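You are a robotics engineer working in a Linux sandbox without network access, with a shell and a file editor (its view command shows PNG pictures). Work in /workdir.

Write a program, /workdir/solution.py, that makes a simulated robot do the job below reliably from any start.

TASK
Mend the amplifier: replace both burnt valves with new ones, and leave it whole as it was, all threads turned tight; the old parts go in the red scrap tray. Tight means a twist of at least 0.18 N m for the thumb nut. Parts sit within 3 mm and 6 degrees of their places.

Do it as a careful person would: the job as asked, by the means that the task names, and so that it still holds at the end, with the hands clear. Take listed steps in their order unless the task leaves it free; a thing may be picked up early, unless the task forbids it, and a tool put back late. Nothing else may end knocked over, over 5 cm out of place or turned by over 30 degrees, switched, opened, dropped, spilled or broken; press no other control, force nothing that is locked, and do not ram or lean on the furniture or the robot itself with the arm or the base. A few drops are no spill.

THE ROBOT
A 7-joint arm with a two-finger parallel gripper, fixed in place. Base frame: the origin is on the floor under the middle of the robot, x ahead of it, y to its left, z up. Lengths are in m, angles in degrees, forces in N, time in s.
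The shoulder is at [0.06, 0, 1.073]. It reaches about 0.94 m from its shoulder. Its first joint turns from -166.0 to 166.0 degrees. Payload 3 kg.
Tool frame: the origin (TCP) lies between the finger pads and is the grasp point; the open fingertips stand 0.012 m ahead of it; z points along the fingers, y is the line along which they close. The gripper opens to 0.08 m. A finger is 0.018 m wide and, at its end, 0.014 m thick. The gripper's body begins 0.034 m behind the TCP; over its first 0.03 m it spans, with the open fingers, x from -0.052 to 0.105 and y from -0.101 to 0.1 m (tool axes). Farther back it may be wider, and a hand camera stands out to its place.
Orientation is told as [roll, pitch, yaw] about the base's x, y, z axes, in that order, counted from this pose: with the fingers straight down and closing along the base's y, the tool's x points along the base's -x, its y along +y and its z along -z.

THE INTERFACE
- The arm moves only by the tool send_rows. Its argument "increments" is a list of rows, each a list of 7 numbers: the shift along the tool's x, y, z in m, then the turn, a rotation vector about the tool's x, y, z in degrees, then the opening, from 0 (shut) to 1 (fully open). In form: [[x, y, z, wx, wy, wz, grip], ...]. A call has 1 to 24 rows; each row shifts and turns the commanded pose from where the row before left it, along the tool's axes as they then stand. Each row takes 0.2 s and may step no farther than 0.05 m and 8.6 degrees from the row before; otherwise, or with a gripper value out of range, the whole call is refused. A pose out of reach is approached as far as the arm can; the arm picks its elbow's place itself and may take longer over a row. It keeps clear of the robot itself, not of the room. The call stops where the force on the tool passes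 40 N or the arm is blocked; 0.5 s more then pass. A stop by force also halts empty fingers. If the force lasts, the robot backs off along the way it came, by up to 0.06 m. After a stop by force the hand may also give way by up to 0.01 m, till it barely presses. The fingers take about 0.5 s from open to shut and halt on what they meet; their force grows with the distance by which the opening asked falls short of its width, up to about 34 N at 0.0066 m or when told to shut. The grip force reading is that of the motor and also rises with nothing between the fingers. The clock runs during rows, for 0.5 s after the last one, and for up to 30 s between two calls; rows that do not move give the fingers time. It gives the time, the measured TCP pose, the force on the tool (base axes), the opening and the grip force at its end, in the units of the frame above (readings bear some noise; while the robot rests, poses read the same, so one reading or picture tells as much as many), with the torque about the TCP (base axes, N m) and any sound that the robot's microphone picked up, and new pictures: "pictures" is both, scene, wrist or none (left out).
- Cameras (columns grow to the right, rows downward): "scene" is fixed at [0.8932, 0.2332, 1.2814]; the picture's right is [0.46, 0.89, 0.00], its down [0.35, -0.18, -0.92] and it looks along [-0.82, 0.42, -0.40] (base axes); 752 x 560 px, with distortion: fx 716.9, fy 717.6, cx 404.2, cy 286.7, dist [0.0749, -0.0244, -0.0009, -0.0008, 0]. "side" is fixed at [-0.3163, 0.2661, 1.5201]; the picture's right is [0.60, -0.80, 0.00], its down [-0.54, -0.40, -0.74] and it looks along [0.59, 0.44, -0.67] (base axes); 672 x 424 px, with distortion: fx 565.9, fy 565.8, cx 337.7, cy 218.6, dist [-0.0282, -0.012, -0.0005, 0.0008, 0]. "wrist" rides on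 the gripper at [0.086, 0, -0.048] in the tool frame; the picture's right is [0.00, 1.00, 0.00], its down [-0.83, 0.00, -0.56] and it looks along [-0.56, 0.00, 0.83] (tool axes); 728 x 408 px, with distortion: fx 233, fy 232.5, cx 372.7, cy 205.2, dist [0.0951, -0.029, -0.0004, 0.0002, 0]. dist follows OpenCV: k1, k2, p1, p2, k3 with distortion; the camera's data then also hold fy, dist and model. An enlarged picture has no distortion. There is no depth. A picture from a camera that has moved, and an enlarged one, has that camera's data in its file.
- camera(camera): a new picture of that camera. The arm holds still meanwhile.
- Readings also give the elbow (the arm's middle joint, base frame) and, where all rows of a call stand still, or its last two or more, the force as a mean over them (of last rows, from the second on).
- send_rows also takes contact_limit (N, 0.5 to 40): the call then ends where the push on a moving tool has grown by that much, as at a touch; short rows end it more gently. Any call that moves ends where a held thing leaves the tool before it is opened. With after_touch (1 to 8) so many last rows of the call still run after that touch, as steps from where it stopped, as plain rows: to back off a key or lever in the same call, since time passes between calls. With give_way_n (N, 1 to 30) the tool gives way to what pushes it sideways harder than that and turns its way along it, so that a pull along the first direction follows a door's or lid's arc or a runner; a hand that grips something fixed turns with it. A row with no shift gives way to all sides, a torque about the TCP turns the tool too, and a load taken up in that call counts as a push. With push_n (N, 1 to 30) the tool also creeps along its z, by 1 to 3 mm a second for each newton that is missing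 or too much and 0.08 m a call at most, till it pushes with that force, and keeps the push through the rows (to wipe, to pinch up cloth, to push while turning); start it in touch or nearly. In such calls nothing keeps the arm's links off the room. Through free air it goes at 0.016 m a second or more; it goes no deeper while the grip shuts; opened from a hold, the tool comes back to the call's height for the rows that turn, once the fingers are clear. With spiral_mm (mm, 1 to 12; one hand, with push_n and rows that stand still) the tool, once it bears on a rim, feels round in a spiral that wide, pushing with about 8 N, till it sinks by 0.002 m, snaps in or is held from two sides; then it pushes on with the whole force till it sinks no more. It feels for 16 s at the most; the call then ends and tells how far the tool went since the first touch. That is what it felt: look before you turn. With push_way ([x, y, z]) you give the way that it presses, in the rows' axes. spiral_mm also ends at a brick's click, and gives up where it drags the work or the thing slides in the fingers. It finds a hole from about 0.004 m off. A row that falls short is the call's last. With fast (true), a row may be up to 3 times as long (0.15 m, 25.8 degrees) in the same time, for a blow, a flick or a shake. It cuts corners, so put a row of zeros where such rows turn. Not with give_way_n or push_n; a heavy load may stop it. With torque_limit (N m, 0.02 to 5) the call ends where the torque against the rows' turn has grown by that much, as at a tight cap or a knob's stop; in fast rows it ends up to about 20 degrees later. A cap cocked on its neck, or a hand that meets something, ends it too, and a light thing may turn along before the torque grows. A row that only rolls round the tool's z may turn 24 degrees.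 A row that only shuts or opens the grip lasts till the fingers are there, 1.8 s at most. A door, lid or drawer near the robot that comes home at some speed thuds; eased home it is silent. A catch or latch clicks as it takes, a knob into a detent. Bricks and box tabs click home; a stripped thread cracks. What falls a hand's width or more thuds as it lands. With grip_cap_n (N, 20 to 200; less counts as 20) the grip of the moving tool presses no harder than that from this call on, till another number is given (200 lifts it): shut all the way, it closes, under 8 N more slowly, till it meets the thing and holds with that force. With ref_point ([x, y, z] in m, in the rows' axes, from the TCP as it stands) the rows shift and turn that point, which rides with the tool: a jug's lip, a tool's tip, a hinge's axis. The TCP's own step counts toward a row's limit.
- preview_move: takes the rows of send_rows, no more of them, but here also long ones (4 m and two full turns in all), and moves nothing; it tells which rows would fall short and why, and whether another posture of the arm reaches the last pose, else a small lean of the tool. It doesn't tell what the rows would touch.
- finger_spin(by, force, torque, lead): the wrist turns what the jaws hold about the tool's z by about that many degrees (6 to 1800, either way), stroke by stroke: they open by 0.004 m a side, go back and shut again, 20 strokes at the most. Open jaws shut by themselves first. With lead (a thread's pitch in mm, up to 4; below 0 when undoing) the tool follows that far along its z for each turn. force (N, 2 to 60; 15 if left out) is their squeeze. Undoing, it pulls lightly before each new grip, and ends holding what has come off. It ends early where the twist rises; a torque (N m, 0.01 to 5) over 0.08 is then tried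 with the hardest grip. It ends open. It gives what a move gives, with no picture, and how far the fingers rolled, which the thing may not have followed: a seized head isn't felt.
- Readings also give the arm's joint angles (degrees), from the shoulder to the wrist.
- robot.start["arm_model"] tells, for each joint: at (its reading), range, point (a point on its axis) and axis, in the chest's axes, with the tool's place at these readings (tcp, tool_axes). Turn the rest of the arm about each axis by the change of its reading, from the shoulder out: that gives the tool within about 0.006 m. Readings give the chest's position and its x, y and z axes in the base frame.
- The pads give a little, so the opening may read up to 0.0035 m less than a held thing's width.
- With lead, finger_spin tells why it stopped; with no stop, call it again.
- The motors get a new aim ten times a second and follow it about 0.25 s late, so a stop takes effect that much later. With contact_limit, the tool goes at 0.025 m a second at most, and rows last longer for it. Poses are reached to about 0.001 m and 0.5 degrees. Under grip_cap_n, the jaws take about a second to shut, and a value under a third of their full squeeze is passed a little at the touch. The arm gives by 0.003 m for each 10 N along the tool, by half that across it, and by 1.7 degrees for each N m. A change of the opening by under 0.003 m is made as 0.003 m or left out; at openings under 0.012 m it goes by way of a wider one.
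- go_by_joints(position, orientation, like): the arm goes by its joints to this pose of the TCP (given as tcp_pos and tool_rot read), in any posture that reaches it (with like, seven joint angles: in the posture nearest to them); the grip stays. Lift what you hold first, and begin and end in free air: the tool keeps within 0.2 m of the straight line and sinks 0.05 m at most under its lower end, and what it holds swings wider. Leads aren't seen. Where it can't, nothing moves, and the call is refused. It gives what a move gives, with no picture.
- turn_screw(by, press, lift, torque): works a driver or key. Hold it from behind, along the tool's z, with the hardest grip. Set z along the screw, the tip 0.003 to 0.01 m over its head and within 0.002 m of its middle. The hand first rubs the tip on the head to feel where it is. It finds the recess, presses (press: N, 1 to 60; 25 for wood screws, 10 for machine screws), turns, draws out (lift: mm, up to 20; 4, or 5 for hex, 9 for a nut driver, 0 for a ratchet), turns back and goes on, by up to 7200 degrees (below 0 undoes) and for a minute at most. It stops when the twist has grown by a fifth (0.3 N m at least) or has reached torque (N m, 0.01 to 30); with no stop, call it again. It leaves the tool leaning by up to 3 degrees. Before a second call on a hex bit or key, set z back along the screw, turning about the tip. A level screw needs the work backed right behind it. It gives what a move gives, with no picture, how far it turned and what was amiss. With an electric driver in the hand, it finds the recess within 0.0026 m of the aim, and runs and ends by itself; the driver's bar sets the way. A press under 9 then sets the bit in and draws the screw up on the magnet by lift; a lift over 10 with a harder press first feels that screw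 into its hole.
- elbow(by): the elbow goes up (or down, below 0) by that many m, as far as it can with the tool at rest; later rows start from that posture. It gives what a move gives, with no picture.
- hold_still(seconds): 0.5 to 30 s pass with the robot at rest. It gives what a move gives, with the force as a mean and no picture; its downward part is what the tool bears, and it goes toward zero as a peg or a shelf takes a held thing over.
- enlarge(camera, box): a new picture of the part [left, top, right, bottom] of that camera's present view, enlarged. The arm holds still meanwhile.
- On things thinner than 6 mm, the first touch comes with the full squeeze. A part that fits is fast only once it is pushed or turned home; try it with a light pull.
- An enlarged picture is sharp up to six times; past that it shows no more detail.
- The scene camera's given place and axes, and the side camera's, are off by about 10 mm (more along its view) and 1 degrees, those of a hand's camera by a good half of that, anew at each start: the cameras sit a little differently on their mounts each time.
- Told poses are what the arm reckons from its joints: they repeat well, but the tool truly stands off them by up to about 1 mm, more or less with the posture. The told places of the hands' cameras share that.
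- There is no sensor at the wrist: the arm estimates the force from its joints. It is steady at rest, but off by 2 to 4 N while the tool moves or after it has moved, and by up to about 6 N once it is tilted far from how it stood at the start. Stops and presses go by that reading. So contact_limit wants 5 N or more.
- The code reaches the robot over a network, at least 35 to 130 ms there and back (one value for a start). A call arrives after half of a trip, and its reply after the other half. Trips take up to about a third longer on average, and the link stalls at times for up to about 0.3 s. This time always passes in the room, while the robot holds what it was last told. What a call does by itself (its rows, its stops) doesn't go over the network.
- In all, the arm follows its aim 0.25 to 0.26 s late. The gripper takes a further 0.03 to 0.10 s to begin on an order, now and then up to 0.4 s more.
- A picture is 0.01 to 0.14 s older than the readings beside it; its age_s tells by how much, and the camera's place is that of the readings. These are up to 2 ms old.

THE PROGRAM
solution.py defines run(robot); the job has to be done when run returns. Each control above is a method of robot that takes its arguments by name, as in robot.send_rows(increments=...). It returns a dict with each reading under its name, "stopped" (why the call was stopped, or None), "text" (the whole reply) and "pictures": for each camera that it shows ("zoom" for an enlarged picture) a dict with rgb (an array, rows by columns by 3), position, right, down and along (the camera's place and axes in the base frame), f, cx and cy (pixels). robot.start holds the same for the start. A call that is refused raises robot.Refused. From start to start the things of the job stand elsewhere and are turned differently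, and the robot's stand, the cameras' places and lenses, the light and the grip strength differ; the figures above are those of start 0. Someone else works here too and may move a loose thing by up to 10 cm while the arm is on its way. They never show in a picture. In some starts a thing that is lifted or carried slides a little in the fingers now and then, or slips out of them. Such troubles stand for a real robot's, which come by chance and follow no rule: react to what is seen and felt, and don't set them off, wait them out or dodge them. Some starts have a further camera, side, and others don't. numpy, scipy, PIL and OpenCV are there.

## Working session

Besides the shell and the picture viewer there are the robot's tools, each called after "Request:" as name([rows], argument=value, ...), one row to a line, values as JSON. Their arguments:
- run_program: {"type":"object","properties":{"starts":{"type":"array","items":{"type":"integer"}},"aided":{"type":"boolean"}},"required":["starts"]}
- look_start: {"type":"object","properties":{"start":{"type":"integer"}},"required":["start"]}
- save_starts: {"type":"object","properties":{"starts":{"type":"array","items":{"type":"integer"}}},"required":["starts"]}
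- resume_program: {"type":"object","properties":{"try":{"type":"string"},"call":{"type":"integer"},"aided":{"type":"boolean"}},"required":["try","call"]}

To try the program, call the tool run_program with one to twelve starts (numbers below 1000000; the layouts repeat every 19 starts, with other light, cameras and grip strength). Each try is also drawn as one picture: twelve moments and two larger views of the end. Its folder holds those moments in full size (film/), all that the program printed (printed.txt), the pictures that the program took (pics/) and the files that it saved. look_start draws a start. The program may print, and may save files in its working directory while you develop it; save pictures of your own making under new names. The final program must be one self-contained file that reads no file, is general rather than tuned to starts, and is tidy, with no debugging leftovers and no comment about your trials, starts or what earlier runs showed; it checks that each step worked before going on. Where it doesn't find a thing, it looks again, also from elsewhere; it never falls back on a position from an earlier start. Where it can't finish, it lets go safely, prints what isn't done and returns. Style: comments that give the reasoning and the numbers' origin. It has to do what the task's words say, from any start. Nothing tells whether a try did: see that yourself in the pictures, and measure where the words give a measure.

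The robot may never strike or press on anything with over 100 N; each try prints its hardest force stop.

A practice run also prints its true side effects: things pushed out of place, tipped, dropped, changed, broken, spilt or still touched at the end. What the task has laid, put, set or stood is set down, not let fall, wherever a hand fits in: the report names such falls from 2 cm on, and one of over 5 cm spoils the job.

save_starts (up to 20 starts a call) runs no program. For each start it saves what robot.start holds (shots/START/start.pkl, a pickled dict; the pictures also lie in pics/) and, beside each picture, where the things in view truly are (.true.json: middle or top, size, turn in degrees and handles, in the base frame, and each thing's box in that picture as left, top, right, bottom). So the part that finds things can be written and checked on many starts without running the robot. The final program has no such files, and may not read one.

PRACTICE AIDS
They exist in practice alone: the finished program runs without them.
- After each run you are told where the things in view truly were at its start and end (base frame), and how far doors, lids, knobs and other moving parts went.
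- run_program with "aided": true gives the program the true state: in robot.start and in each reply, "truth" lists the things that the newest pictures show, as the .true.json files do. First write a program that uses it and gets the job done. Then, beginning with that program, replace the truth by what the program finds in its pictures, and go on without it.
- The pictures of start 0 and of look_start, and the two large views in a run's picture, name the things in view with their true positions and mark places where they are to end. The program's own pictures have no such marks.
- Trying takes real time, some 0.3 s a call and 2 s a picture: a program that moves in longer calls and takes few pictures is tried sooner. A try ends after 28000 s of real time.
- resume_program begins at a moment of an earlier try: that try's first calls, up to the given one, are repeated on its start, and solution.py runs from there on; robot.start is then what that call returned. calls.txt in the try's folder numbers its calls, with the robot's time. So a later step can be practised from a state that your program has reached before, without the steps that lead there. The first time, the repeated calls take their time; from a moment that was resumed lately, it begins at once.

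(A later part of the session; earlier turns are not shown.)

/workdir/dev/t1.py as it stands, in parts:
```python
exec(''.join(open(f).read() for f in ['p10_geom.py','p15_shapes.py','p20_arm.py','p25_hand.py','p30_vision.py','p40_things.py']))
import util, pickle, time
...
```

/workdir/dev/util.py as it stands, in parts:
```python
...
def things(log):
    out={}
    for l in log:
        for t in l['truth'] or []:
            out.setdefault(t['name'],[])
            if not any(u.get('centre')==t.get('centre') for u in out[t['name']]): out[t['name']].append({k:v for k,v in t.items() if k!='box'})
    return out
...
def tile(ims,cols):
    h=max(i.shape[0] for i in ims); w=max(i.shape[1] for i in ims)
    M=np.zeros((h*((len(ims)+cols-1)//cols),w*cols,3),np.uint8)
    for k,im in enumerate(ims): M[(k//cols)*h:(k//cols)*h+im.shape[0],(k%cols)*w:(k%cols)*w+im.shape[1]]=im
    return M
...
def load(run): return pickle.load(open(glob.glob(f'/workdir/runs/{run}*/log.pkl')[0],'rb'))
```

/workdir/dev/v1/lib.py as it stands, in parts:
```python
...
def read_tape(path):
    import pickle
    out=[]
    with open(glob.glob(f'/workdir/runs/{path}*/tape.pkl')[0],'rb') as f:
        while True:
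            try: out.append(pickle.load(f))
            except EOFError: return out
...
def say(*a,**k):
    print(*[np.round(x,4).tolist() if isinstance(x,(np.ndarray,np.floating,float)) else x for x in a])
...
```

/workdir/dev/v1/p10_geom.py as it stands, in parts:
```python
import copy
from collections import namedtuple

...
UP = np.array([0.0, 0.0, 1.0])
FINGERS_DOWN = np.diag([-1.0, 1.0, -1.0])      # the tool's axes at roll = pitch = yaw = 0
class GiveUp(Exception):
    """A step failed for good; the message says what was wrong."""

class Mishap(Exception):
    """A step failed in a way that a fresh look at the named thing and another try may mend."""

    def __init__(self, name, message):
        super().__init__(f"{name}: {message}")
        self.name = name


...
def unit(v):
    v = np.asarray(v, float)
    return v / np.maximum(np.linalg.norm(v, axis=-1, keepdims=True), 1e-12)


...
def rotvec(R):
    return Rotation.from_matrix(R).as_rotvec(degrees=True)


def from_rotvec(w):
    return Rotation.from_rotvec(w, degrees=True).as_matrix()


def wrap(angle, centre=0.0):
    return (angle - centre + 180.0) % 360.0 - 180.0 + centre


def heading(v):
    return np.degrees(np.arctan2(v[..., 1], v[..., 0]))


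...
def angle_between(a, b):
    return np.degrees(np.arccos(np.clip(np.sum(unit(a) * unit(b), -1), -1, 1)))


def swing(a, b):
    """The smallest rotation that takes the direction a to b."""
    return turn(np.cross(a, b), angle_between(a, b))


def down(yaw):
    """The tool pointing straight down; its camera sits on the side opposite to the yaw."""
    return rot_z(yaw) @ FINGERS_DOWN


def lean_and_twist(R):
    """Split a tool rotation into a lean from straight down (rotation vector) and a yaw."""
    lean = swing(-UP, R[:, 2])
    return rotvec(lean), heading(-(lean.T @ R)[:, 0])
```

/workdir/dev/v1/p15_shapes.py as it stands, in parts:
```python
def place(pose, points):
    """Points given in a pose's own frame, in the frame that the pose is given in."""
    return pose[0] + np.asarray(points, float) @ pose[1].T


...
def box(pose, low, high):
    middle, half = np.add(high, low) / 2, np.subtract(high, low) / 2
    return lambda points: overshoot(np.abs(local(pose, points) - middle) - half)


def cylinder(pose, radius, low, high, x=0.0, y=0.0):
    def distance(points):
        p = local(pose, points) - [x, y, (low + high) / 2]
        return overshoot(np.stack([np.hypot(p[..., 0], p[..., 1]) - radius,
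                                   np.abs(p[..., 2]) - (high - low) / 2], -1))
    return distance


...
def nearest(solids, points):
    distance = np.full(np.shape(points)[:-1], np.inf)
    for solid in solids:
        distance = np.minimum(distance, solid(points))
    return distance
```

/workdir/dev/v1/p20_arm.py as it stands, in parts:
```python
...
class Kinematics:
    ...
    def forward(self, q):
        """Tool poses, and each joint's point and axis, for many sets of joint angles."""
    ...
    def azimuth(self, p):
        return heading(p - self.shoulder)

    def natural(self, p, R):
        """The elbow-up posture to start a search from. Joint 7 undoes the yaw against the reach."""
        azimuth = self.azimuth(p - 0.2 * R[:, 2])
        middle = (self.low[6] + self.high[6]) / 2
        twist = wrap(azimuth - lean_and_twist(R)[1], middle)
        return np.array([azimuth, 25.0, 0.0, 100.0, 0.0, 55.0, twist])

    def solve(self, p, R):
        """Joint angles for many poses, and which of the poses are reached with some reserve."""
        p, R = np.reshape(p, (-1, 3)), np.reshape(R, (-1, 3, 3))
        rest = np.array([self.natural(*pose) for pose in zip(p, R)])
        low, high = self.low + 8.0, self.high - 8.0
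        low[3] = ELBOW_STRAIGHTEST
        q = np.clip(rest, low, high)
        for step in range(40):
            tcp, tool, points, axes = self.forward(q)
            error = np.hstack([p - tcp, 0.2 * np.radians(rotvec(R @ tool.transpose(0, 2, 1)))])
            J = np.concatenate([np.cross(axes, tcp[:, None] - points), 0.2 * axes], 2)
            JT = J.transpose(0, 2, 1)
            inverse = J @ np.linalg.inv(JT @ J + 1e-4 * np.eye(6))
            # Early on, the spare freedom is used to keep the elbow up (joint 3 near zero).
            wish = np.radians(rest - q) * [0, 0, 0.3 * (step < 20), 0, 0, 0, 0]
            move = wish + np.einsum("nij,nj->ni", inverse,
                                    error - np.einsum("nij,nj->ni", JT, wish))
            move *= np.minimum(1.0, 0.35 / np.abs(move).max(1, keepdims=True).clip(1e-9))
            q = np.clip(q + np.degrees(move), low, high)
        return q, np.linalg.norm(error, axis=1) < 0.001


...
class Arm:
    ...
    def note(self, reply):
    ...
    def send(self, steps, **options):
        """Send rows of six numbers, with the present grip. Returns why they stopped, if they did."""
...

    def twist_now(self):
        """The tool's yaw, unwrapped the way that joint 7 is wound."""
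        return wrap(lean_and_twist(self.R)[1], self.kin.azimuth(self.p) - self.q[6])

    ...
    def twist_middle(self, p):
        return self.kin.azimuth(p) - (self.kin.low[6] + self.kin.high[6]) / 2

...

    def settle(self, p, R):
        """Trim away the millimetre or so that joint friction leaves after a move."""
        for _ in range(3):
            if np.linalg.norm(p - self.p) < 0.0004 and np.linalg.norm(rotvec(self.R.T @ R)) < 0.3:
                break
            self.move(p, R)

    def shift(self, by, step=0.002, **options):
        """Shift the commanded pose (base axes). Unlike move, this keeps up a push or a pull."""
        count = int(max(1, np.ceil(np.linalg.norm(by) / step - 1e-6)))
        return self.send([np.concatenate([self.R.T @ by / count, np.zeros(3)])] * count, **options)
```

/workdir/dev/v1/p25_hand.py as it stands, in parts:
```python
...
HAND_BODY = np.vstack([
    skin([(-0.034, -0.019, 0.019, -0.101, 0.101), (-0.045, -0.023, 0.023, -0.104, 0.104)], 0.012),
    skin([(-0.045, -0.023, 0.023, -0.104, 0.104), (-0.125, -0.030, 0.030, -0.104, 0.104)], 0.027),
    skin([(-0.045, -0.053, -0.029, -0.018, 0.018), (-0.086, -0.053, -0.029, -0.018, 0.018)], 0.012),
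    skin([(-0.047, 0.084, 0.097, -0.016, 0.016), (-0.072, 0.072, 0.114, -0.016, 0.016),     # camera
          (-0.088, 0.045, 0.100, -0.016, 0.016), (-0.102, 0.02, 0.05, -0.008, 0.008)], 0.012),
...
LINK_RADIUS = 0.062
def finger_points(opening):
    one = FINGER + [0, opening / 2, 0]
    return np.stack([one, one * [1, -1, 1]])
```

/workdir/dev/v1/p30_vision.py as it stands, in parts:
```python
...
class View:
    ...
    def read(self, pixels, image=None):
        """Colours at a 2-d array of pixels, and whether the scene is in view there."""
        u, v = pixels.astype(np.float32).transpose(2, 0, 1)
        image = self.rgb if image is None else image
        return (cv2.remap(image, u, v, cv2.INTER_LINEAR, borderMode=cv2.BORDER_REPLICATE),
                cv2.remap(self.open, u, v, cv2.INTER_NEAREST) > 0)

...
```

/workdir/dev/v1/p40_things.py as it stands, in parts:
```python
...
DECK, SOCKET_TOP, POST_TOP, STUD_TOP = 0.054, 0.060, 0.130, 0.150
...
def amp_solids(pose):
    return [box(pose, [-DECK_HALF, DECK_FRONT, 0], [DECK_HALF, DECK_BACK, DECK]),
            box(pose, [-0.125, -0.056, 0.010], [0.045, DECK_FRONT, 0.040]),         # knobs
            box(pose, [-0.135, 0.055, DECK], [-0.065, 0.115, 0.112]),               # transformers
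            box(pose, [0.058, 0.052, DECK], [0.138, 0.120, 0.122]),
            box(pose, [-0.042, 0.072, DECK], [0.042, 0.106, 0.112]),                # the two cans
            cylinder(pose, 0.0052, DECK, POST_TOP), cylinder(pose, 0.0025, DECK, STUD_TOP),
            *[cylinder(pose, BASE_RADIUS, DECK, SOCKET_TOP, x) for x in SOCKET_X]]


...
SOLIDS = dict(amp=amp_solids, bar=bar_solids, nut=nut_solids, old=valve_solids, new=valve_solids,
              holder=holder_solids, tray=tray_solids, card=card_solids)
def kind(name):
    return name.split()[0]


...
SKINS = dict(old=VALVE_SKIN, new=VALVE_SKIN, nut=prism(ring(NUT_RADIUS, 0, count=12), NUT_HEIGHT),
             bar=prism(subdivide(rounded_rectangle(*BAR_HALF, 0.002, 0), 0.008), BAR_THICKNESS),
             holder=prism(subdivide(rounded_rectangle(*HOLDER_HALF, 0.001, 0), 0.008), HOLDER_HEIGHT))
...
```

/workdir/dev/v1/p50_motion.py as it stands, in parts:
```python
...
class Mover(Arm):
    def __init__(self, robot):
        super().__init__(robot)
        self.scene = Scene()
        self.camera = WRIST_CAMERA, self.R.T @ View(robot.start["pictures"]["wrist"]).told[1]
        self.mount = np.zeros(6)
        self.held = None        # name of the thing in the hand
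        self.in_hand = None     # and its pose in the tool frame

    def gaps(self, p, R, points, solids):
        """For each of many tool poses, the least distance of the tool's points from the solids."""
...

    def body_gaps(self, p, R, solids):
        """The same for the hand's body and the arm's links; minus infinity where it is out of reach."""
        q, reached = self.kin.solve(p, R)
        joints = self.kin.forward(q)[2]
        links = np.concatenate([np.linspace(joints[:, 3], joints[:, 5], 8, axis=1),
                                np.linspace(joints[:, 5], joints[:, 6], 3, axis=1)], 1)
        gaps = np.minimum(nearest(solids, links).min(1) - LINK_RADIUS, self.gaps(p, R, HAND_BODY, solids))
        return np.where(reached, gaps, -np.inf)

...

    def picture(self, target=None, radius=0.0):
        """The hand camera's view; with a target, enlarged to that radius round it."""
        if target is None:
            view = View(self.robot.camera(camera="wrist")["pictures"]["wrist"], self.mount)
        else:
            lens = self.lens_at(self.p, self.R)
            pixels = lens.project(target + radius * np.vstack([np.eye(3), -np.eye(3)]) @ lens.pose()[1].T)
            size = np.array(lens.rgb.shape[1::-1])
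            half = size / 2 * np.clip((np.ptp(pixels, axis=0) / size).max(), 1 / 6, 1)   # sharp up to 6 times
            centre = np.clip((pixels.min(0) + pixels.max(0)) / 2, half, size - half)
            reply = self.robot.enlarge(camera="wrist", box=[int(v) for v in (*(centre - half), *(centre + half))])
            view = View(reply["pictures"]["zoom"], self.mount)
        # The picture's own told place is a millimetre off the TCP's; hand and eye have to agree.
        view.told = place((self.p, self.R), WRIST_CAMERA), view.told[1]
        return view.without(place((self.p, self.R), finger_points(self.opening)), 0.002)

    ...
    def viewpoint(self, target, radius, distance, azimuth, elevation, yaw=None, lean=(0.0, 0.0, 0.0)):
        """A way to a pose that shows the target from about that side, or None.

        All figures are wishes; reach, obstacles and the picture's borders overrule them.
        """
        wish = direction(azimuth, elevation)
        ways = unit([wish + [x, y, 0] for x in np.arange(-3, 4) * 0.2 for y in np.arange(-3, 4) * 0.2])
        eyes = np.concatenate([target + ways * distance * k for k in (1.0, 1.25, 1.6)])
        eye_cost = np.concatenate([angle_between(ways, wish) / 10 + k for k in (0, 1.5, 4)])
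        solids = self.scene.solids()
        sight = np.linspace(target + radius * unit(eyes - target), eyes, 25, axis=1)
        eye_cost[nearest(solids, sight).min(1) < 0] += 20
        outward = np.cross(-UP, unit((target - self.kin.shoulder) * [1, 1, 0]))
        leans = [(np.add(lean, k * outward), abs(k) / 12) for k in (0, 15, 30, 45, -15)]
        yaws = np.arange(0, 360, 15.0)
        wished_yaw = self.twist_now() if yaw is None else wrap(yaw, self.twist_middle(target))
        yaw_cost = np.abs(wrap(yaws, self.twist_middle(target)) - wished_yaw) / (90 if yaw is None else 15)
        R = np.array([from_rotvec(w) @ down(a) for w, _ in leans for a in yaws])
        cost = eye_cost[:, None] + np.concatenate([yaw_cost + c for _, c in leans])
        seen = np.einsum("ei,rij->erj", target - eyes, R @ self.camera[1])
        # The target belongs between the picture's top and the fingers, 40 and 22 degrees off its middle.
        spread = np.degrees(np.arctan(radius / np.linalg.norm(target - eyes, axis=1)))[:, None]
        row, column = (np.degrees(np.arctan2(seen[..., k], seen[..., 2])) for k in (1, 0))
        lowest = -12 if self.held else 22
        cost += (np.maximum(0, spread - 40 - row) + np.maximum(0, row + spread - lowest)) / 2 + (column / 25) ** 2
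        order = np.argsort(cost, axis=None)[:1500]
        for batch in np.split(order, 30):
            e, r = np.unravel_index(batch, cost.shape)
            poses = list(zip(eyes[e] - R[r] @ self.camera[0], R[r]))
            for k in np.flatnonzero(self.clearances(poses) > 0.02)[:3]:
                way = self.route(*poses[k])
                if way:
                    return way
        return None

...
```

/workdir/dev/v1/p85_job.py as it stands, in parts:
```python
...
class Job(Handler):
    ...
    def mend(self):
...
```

View /workdir/pics/a.png

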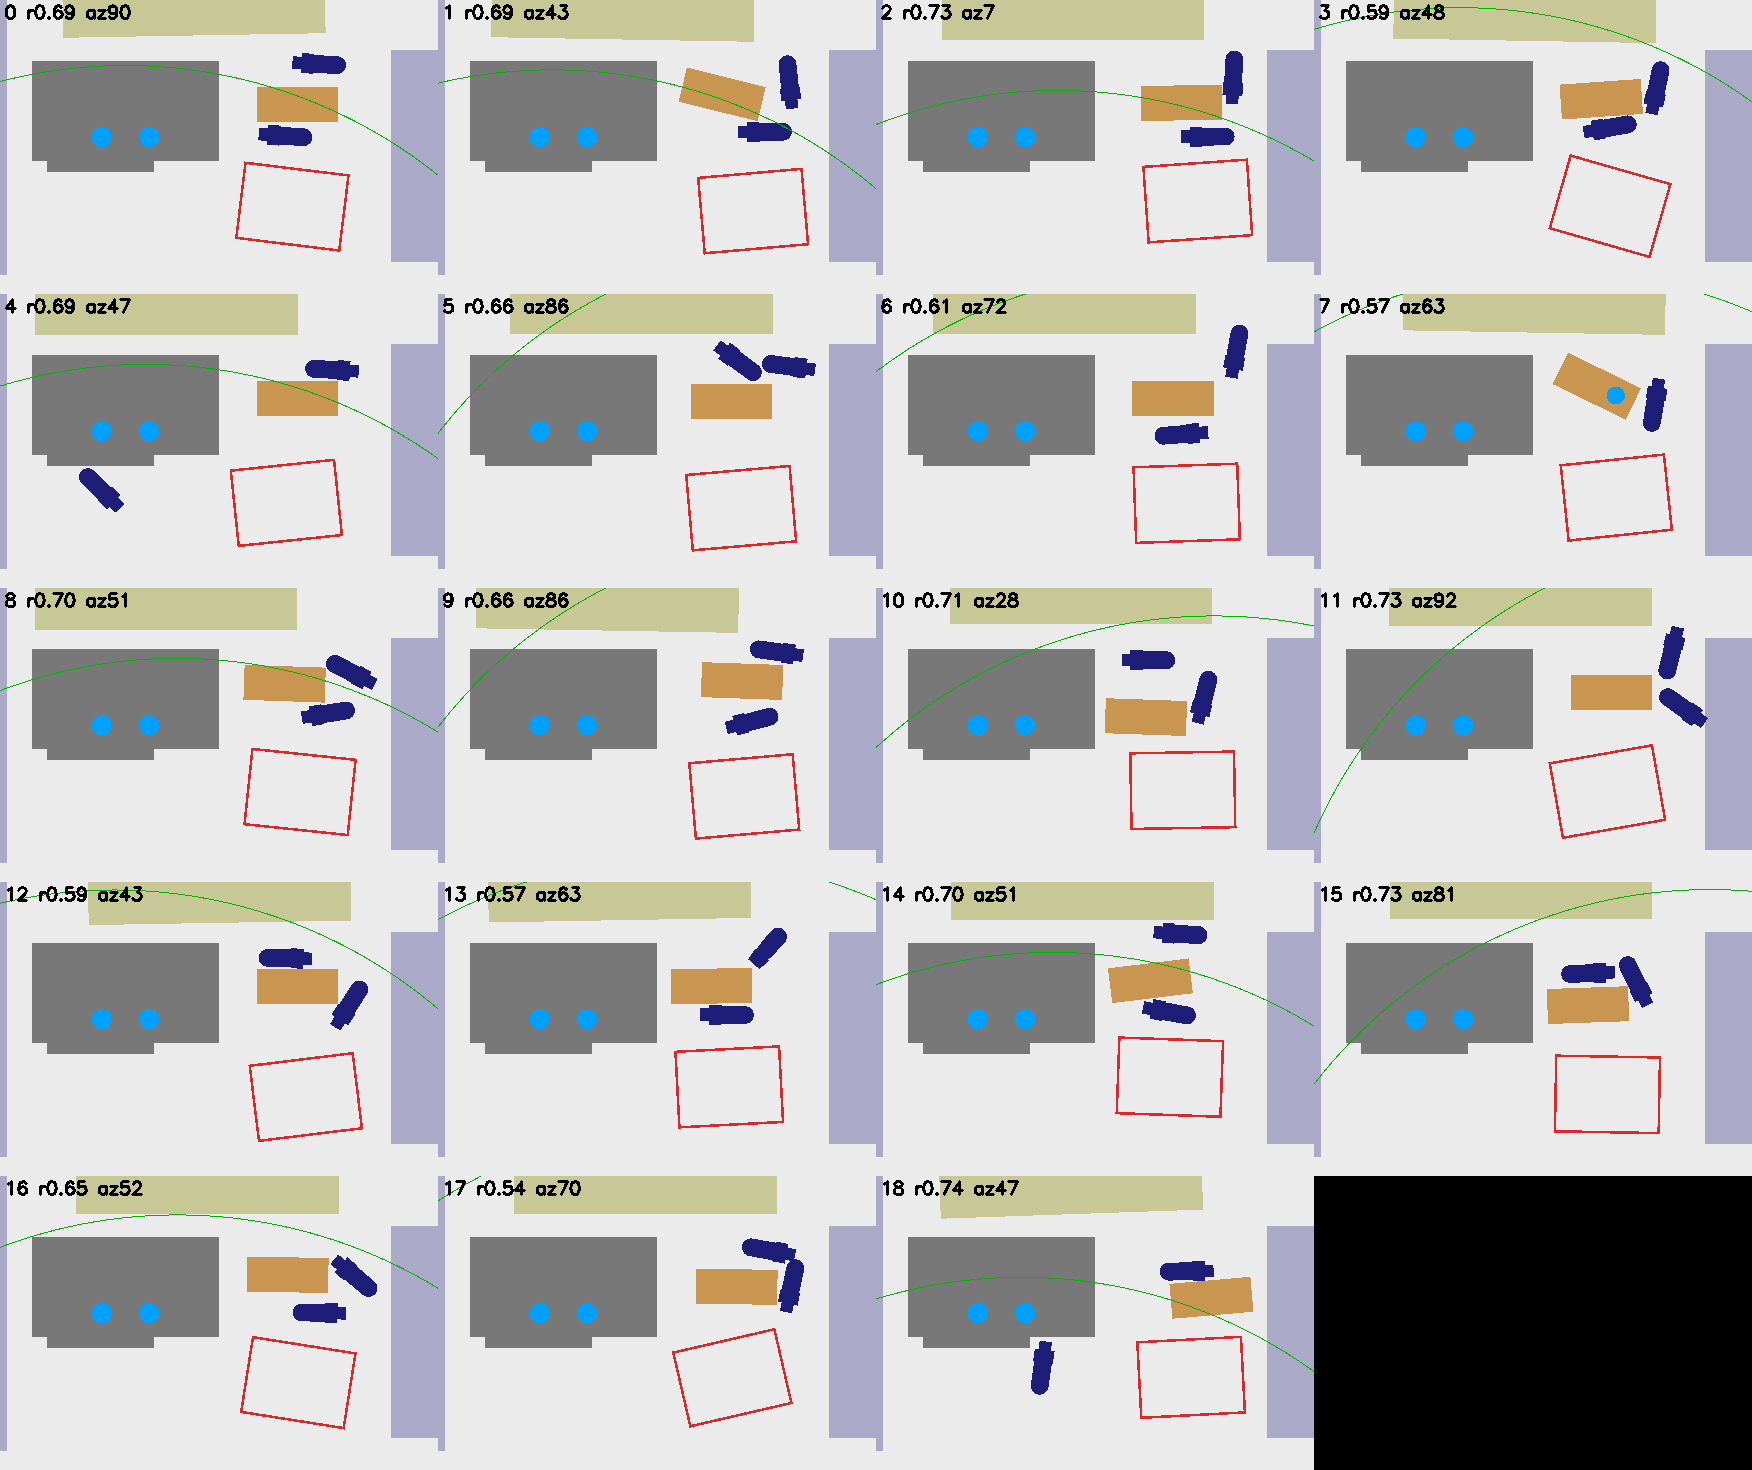

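```bash
cd /workdir/dev; python3 - <<'EOF'
import re
s=open('p10_geom.py').read()
s=s.replace('''class Mishap(Exception):
    """A step failed in a way that a fresh look at the named thing and another try may mend."""
''','''class NoRoom(Exception):
    """A step can't be done as things stand; another one may have to come first."""


class Mishap(Exception):
    """A step failed in a way that a fresh look at the named thing and another try may mend."""
''')
s=s.replace('''    lean = swing(-UP, R[:, 2])
    return rotvec(lean), heading(-(lean.T @ R)[:, 0])
''','''    lean = unit(np.cross(-UP, R[..., 2])) * angle_between(-UP, R[..., 2])[..., None]
    return lean, heading(-(from_rotvec(-lean) @ R)[..., 0])
''')
open('p10_geom.py','w').write(s)

s=open('p20_arm.py').read()
a=s.index('    def natural(self'); b=s.index('        low, high = self.low + 8.0')
s=s[:a]+'''    def easiest_twist(self, p):
        """The tool's yaw at which joint 7 is in the middle of its range."""
        return self.azimuth(p) - (self.low[6] + self.high[6]) / 2

    def solve(self, p, R, twist=None):
        """Elbow-up joint angles for many poses, and which poses are reached with some reserve.

        Joint 7 undoes the yaw against the reach; twist, a yaw that is not wrapped, tells its winding.
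        """
        p, R = np.reshape(p, (-1, 3)), np.reshape(R, (-1, 3, 3))
        wrist = p - 0.2 * R[..., 2]
        twist = wrap(lean_and_twist(R)[1], self.easiest_twist(wrist)) if twist is None else twist
        rest = np.tile([0.0, 25.0, 0.0, 100.0, 0.0, 55.0, 0.0], (len(p), 1))
        rest[:, 0], rest[:, 6] = self.azimuth(wrist), self.azimuth(wrist) - twist
'''+s[b:]
a=s.index('    def twist_now(self)'); b=s.index('    def settle(self')
s=s[:a]+'''    def station(self, p, R, q):
        """A pose as seven numbers that can be blended: place, lean, and the yaw as joint 7 is wound."""
        lean, twist = lean_and_twist(R)
        return np.array([*p, *lean, wrap(twist, self.kin.azimuth(p) - q[6])])

    def here(self):
        return self.station(self.p, self.R, self.q)

    def path(self, stations, step, angle=7.5):
        """Close poses along straight legs from here on: their places, rotations and yaws."""
        blend = [self.here()]
        for station in stations:
            leg = station - blend[-1]
            count = max(np.linalg.norm(leg[:3]) / step, (np.linalg.norm(leg[3:6]) + abs(leg[6])) / angle)
            blend += list(np.linspace(blend[-1], station, int(np.ceil(count)) + 1)[1:])
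        blend = np.array(blend)
        return blend[:, :3], from_rotvec(blend[:, 3:6]) @ down(blend[:, 6]), blend[:, 6]

    def go(self, stations, step, **options):
        p, R, _ = self.path(stations, step)
        steps = [[*R[k].T @ (p[k + 1] - p[k]), *rotvec(R[k].T @ R[k + 1])] for k in range(len(p) - 1)]
        return self.send(steps, **options)

    def move(self, p, R=None, step=0.035, **options):
        """A short, straight move."""
        return self.go([self.station(p, self.R if R is None else R, self.q)], step, **options)

'''+s[s.index('    def shift(self'):]
open('p20_arm.py','w').write(s)

s=open('p50_motion.py').read()
a=s.index('    def body_gaps(self'); b=s.index('    def picture(self')
s=s[:a]+'''    def link_gaps(self, q, solids):
        joints = self.kin.forward(q)[2]
        links = np.concatenate([np.linspace(joints[:, 3], joints[:, 5], 8, axis=1),
                                np.linspace(joints[:, 5], joints[:, 6], 3, axis=1)], 1)
        return nearest(solids, links).min(1) - LINK_RADIUS

    def body_gaps(self, p, R, solids, twist=None):
        """The same for the hand's body and the arm's links, and which of the poses are within reach."""
        q, reached = self.kin.solve(p, R, twist)
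        return np.minimum(self.link_gaps(q, solids), self.gaps(p, R, HAND_BODY, solids)), reached

    def tips(self):
        """Points of the fingers and of what they hold."""
        points = finger_points(self.opening if self.held else max(self.opening, self.asked_opening)).reshape(-1, 3)
        return np.vstack([points, place(self.in_hand, SKINS[kind(self.held)])]) if self.held else points

    def clearances(self, p, R, twist=None):
        solids = self.scene.solids()
        gaps, reached = self.body_gaps(p, R, solids, twist)
        return np.minimum(gaps, self.gaps(p, R, self.tips(), solids)), reached

    def at_ease(self, station):
        """The nearest station that points straight down at 0.47 to 0.62 m, where no joint is near a stop."""
        out = (station[:3] - self.kin.shoulder) * [1, 1, 0]
        p = station[:3] - out + unit(out) * np.clip(np.linalg.norm(out), 0.47, 0.62)
        return np.array([*p, 0, 0, 0, np.clip(station[6], *self.kin.easiest_twist(p) + [-140, 140])])

    def over(self, station, height):
        return np.array([*station[:2], max(station[2], self.scene.bench + height), *station[3:]])

    def goal_station(self, p, R):
        return self.station(p, R, self.kin.solve(p, R)[0][0])

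    def route(self, goal, worst=8.0):
        """The stations of a free way to a goal, or None. Low ways come first: a fall from them is short."""
        start = self.here()
        ways = [[goal]]
        for detour in (False, True):
            for height in (0.06, 0.09, 0.13, 0.18, 0.23, 0.28, 0.34):
                rise, fall = self.over(start, height), self.over(goal, height)
                ways.append([rise, *map(self.at_ease, (rise, fall) if detour else ()), fall, goal])
        best = None
        for way in ways:
            p, R, twist = self.path(way, 0.012, 6.0)
            gaps, reached = self.clearances(p, R, twist)
            # The arm cuts corners, so 15 mm are kept, except near ends that are closer by design.
            ends = np.minimum(*(gaps[k] + 0.1 * np.linalg.norm(p - p[k], axis=1) for k in (0, -1)))
            lacking = np.max(np.minimum(0.015, ends - 0.002) - gaps)
            # A pose that is barely in reach counts like a lacking millimetre, once the start is left.
            flaws = 1000 * max(0.0, lacking) + np.sum(~reached[np.argmax(reached):])
            if flaws < worst and gaps.min() > min(gaps[0], gaps[-1], 0.004) - 0.002:
                best, worst = way, flaws
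            if worst == 0:
                break
        return best

    def travel(self, p, R, way=None):
        goal = self.goal_station(p, R)
        for attempt in range(3):
            self.raise_elbow()
            way = way or self.route(goal, worst=np.inf)
            if way is None:
                raise NoRoom("there is no free way for the arm")
            stopped, way = self.go(way, 0.025 if self.held else 0.04), None
            if stopped is None:
                return self.raise_elbow()
            if stopped != "out of reach":
                raise Mishap(self.closest(), "the arm bumped into something there")
            say('SHORT', attempt, self.p - p, self.q)
            if attempt == 1:
                self.regroup(goal)
        self.failed.append((p, R))
        raise NoRoom("the arm does not reach that far")

    def regroup(self, goal):
        """Get out of a wound-up posture, by the joints and above the card, the tallest thing here."""
        self.go([self.over(self.here(), 0.36)], 0.025)
        p, R, twist = (column[-1] for column in self.path([self.at_ease(self.over(goal, 0.36))], 1.0))
        angles = Rotation.from_matrix(R @ FINGERS_DOWN).as_euler("xyz", degrees=True)
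        try:
            self.note(self.robot.go_by_joints(position=p.tolist(), orientation=angles.tolist(),
                                              like=self.kin.solve(p, R, twist)[0][0].tolist()))
        except self.robot.Refused:
            self.go([self.at_ease(self.here())], 0.025)

    def closest(self):
        """The name of the thing nearest to the hand and its load."""
        points = place((self.p, self.R), np.vstack([self.tips(), HAND_BODY]))
        return min(self.scene.poses, key=lambda name: nearest(SOLIDS[kind(name)](self.scene.poses[name]), points).min())

    def raise_elbow(self):
        """The arm lets its elbow sag over time, which brings the forearm down to the things."""
        q, reached = self.kin.solve(self.p, self.R, self.here()[6])
        sag = self.kin.forward(q)[2][0, 3, 2] - self.kin.forward(self.q[None])[2][0, 3, 2]
        if reached[0] and abs(self.q[2] - q[0, 2]) > 15 and sag > 0.02:
            self.note(self.robot.elbow(by=float(sag)))

'''+s[b:]
s=s.replace('''        self.in_hand = None     # and its pose in the tool frame
''','''        self.in_hand = None     # and its pose in the tool frame
        self.failed = []        # tool poses at which something went wrong
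''')
s=s.replace('''        """A way to a pose that shows the target from about that side, or None.
''','''        """A pose that shows the target from about that side and the way there, or None.
''')
s=s.replace('''        wished_yaw = self.twist_now() if yaw is None else wrap(yaw, self.twist_middle(target))
        yaw_cost = np.abs(wrap(yaws, self.twist_middle(target)) - wished_yaw) / (90 if yaw is None else 15)
''','''        easiest = self.kin.easiest_twist(target)
        wished_yaw = self.here()[6] if yaw is None else wrap(yaw, easiest)
        yaw_cost = np.abs(wrap(yaws, easiest) - wished_yaw) / (90 if yaw is None else 15)
''')
a=s.index('            poses = list(zip(eyes[e]')
s=s[:a]+'''            p = eyes[e] - R[r] @ self.camera[0]
            gaps, reached = self.clearances(p, R[r])
            for k in np.flatnonzero(reached & (gaps > 0.02) & ~self.tried(p, R[r]))[:3]:
                way = self.route(self.goal_station(p[k], R[r[k]]))
                if way:
                    return p[k], R[r[k]], way
        return None

    def tried(self, p, R):
        """Which poses are like one at which something went wrong."""
        alike = np.zeros(len(p), bool)
        for q, turned in self.failed:
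            alike |= (np.linalg.norm((p - q)[:, :2], axis=1) < 0.006) & (np.linalg.norm(rotvec(R @ turned.T), axis=1) < 8)
        return alike

    def look(self, target, radius, distance=0.2, azimuth=0.0, elevation=90.0, **wishes):
        for _ in range(3):
            found = self.viewpoint(target, radius, distance, azimuth, elevation, **wishes)
            if found is None:
                self.regroup(self.here())
                continue
            with contextlib.suppress(NoRoom):
                self.travel(*found)
                return self.picture(target, radius)
        raise GiveUp("no place to look from is within reach")
'''
open('p50_motion.py','w').write(s)
s=open('p10_geom.py').read().replace('import copy\n','import contextlib\nimport copy\n'); open('p10_geom.py','w').write(s)

s=open('p40_things.py').read()
a=s.index('            box(pose, [-0.135, 0.055, DECK]'); b=s.index('            cylinder(pose, 0.0052')
s=s[:a]+'''            box(pose, [-0.131, 0.074, DECK], [-0.068, 0.102, 0.106]),               # transformers: core, bells
            box(pose, [-0.126, 0.060, DECK], [-0.074, 0.116, 0.100]),
            box(pose, [0.059, 0.073, DECK], [0.139, 0.103, 0.120]),
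            box(pose, [0.066, 0.056, DECK], [0.133, 0.120, 0.112]),
            cylinder(pose, 0.018, DECK, 0.106, 0.022, 0.092), cylinder(pose, 0.013, DECK, 0.105, -0.030, 0.095),
'''+s[b:]
open('p40_things.py','w').write(s)
EOF
cat > t31.py <<'EOF'
from lib import *
t=read_tape('022_start45')
for n,(name,k,r) in enumerate(t):
    if name in('camera','enlarge') and n>55: print(n,[ (x['name'],x.get('centre'),x.get('yaw'),x.get('tilt')) for x in r.get('truth') or [] if x['name'] in('retainer bar',)])
EOF
python3 t31.py | head -30
```

```text
62 [('retainer bar', [0.352, 0.558, 0.798], -45.0, 180)]
64 [('retainer bar', [0.352, 0.558, 0.798], -45.0, 180)]
66 [('retainer bar', [0.352, 0.558, 0.798], -45.0, 180)]
68 [('retainer bar', [0.352, 0.558, 0.798], -45.0, 180)]
70 [('retainer bar', [0.352, 0.558, 0.798], -45.0, 180)]
```

```bash
cd /workdir/dev; W=620 C=2 ./pv 022_start45 62 64 66 68
```

```text
(no output)
```

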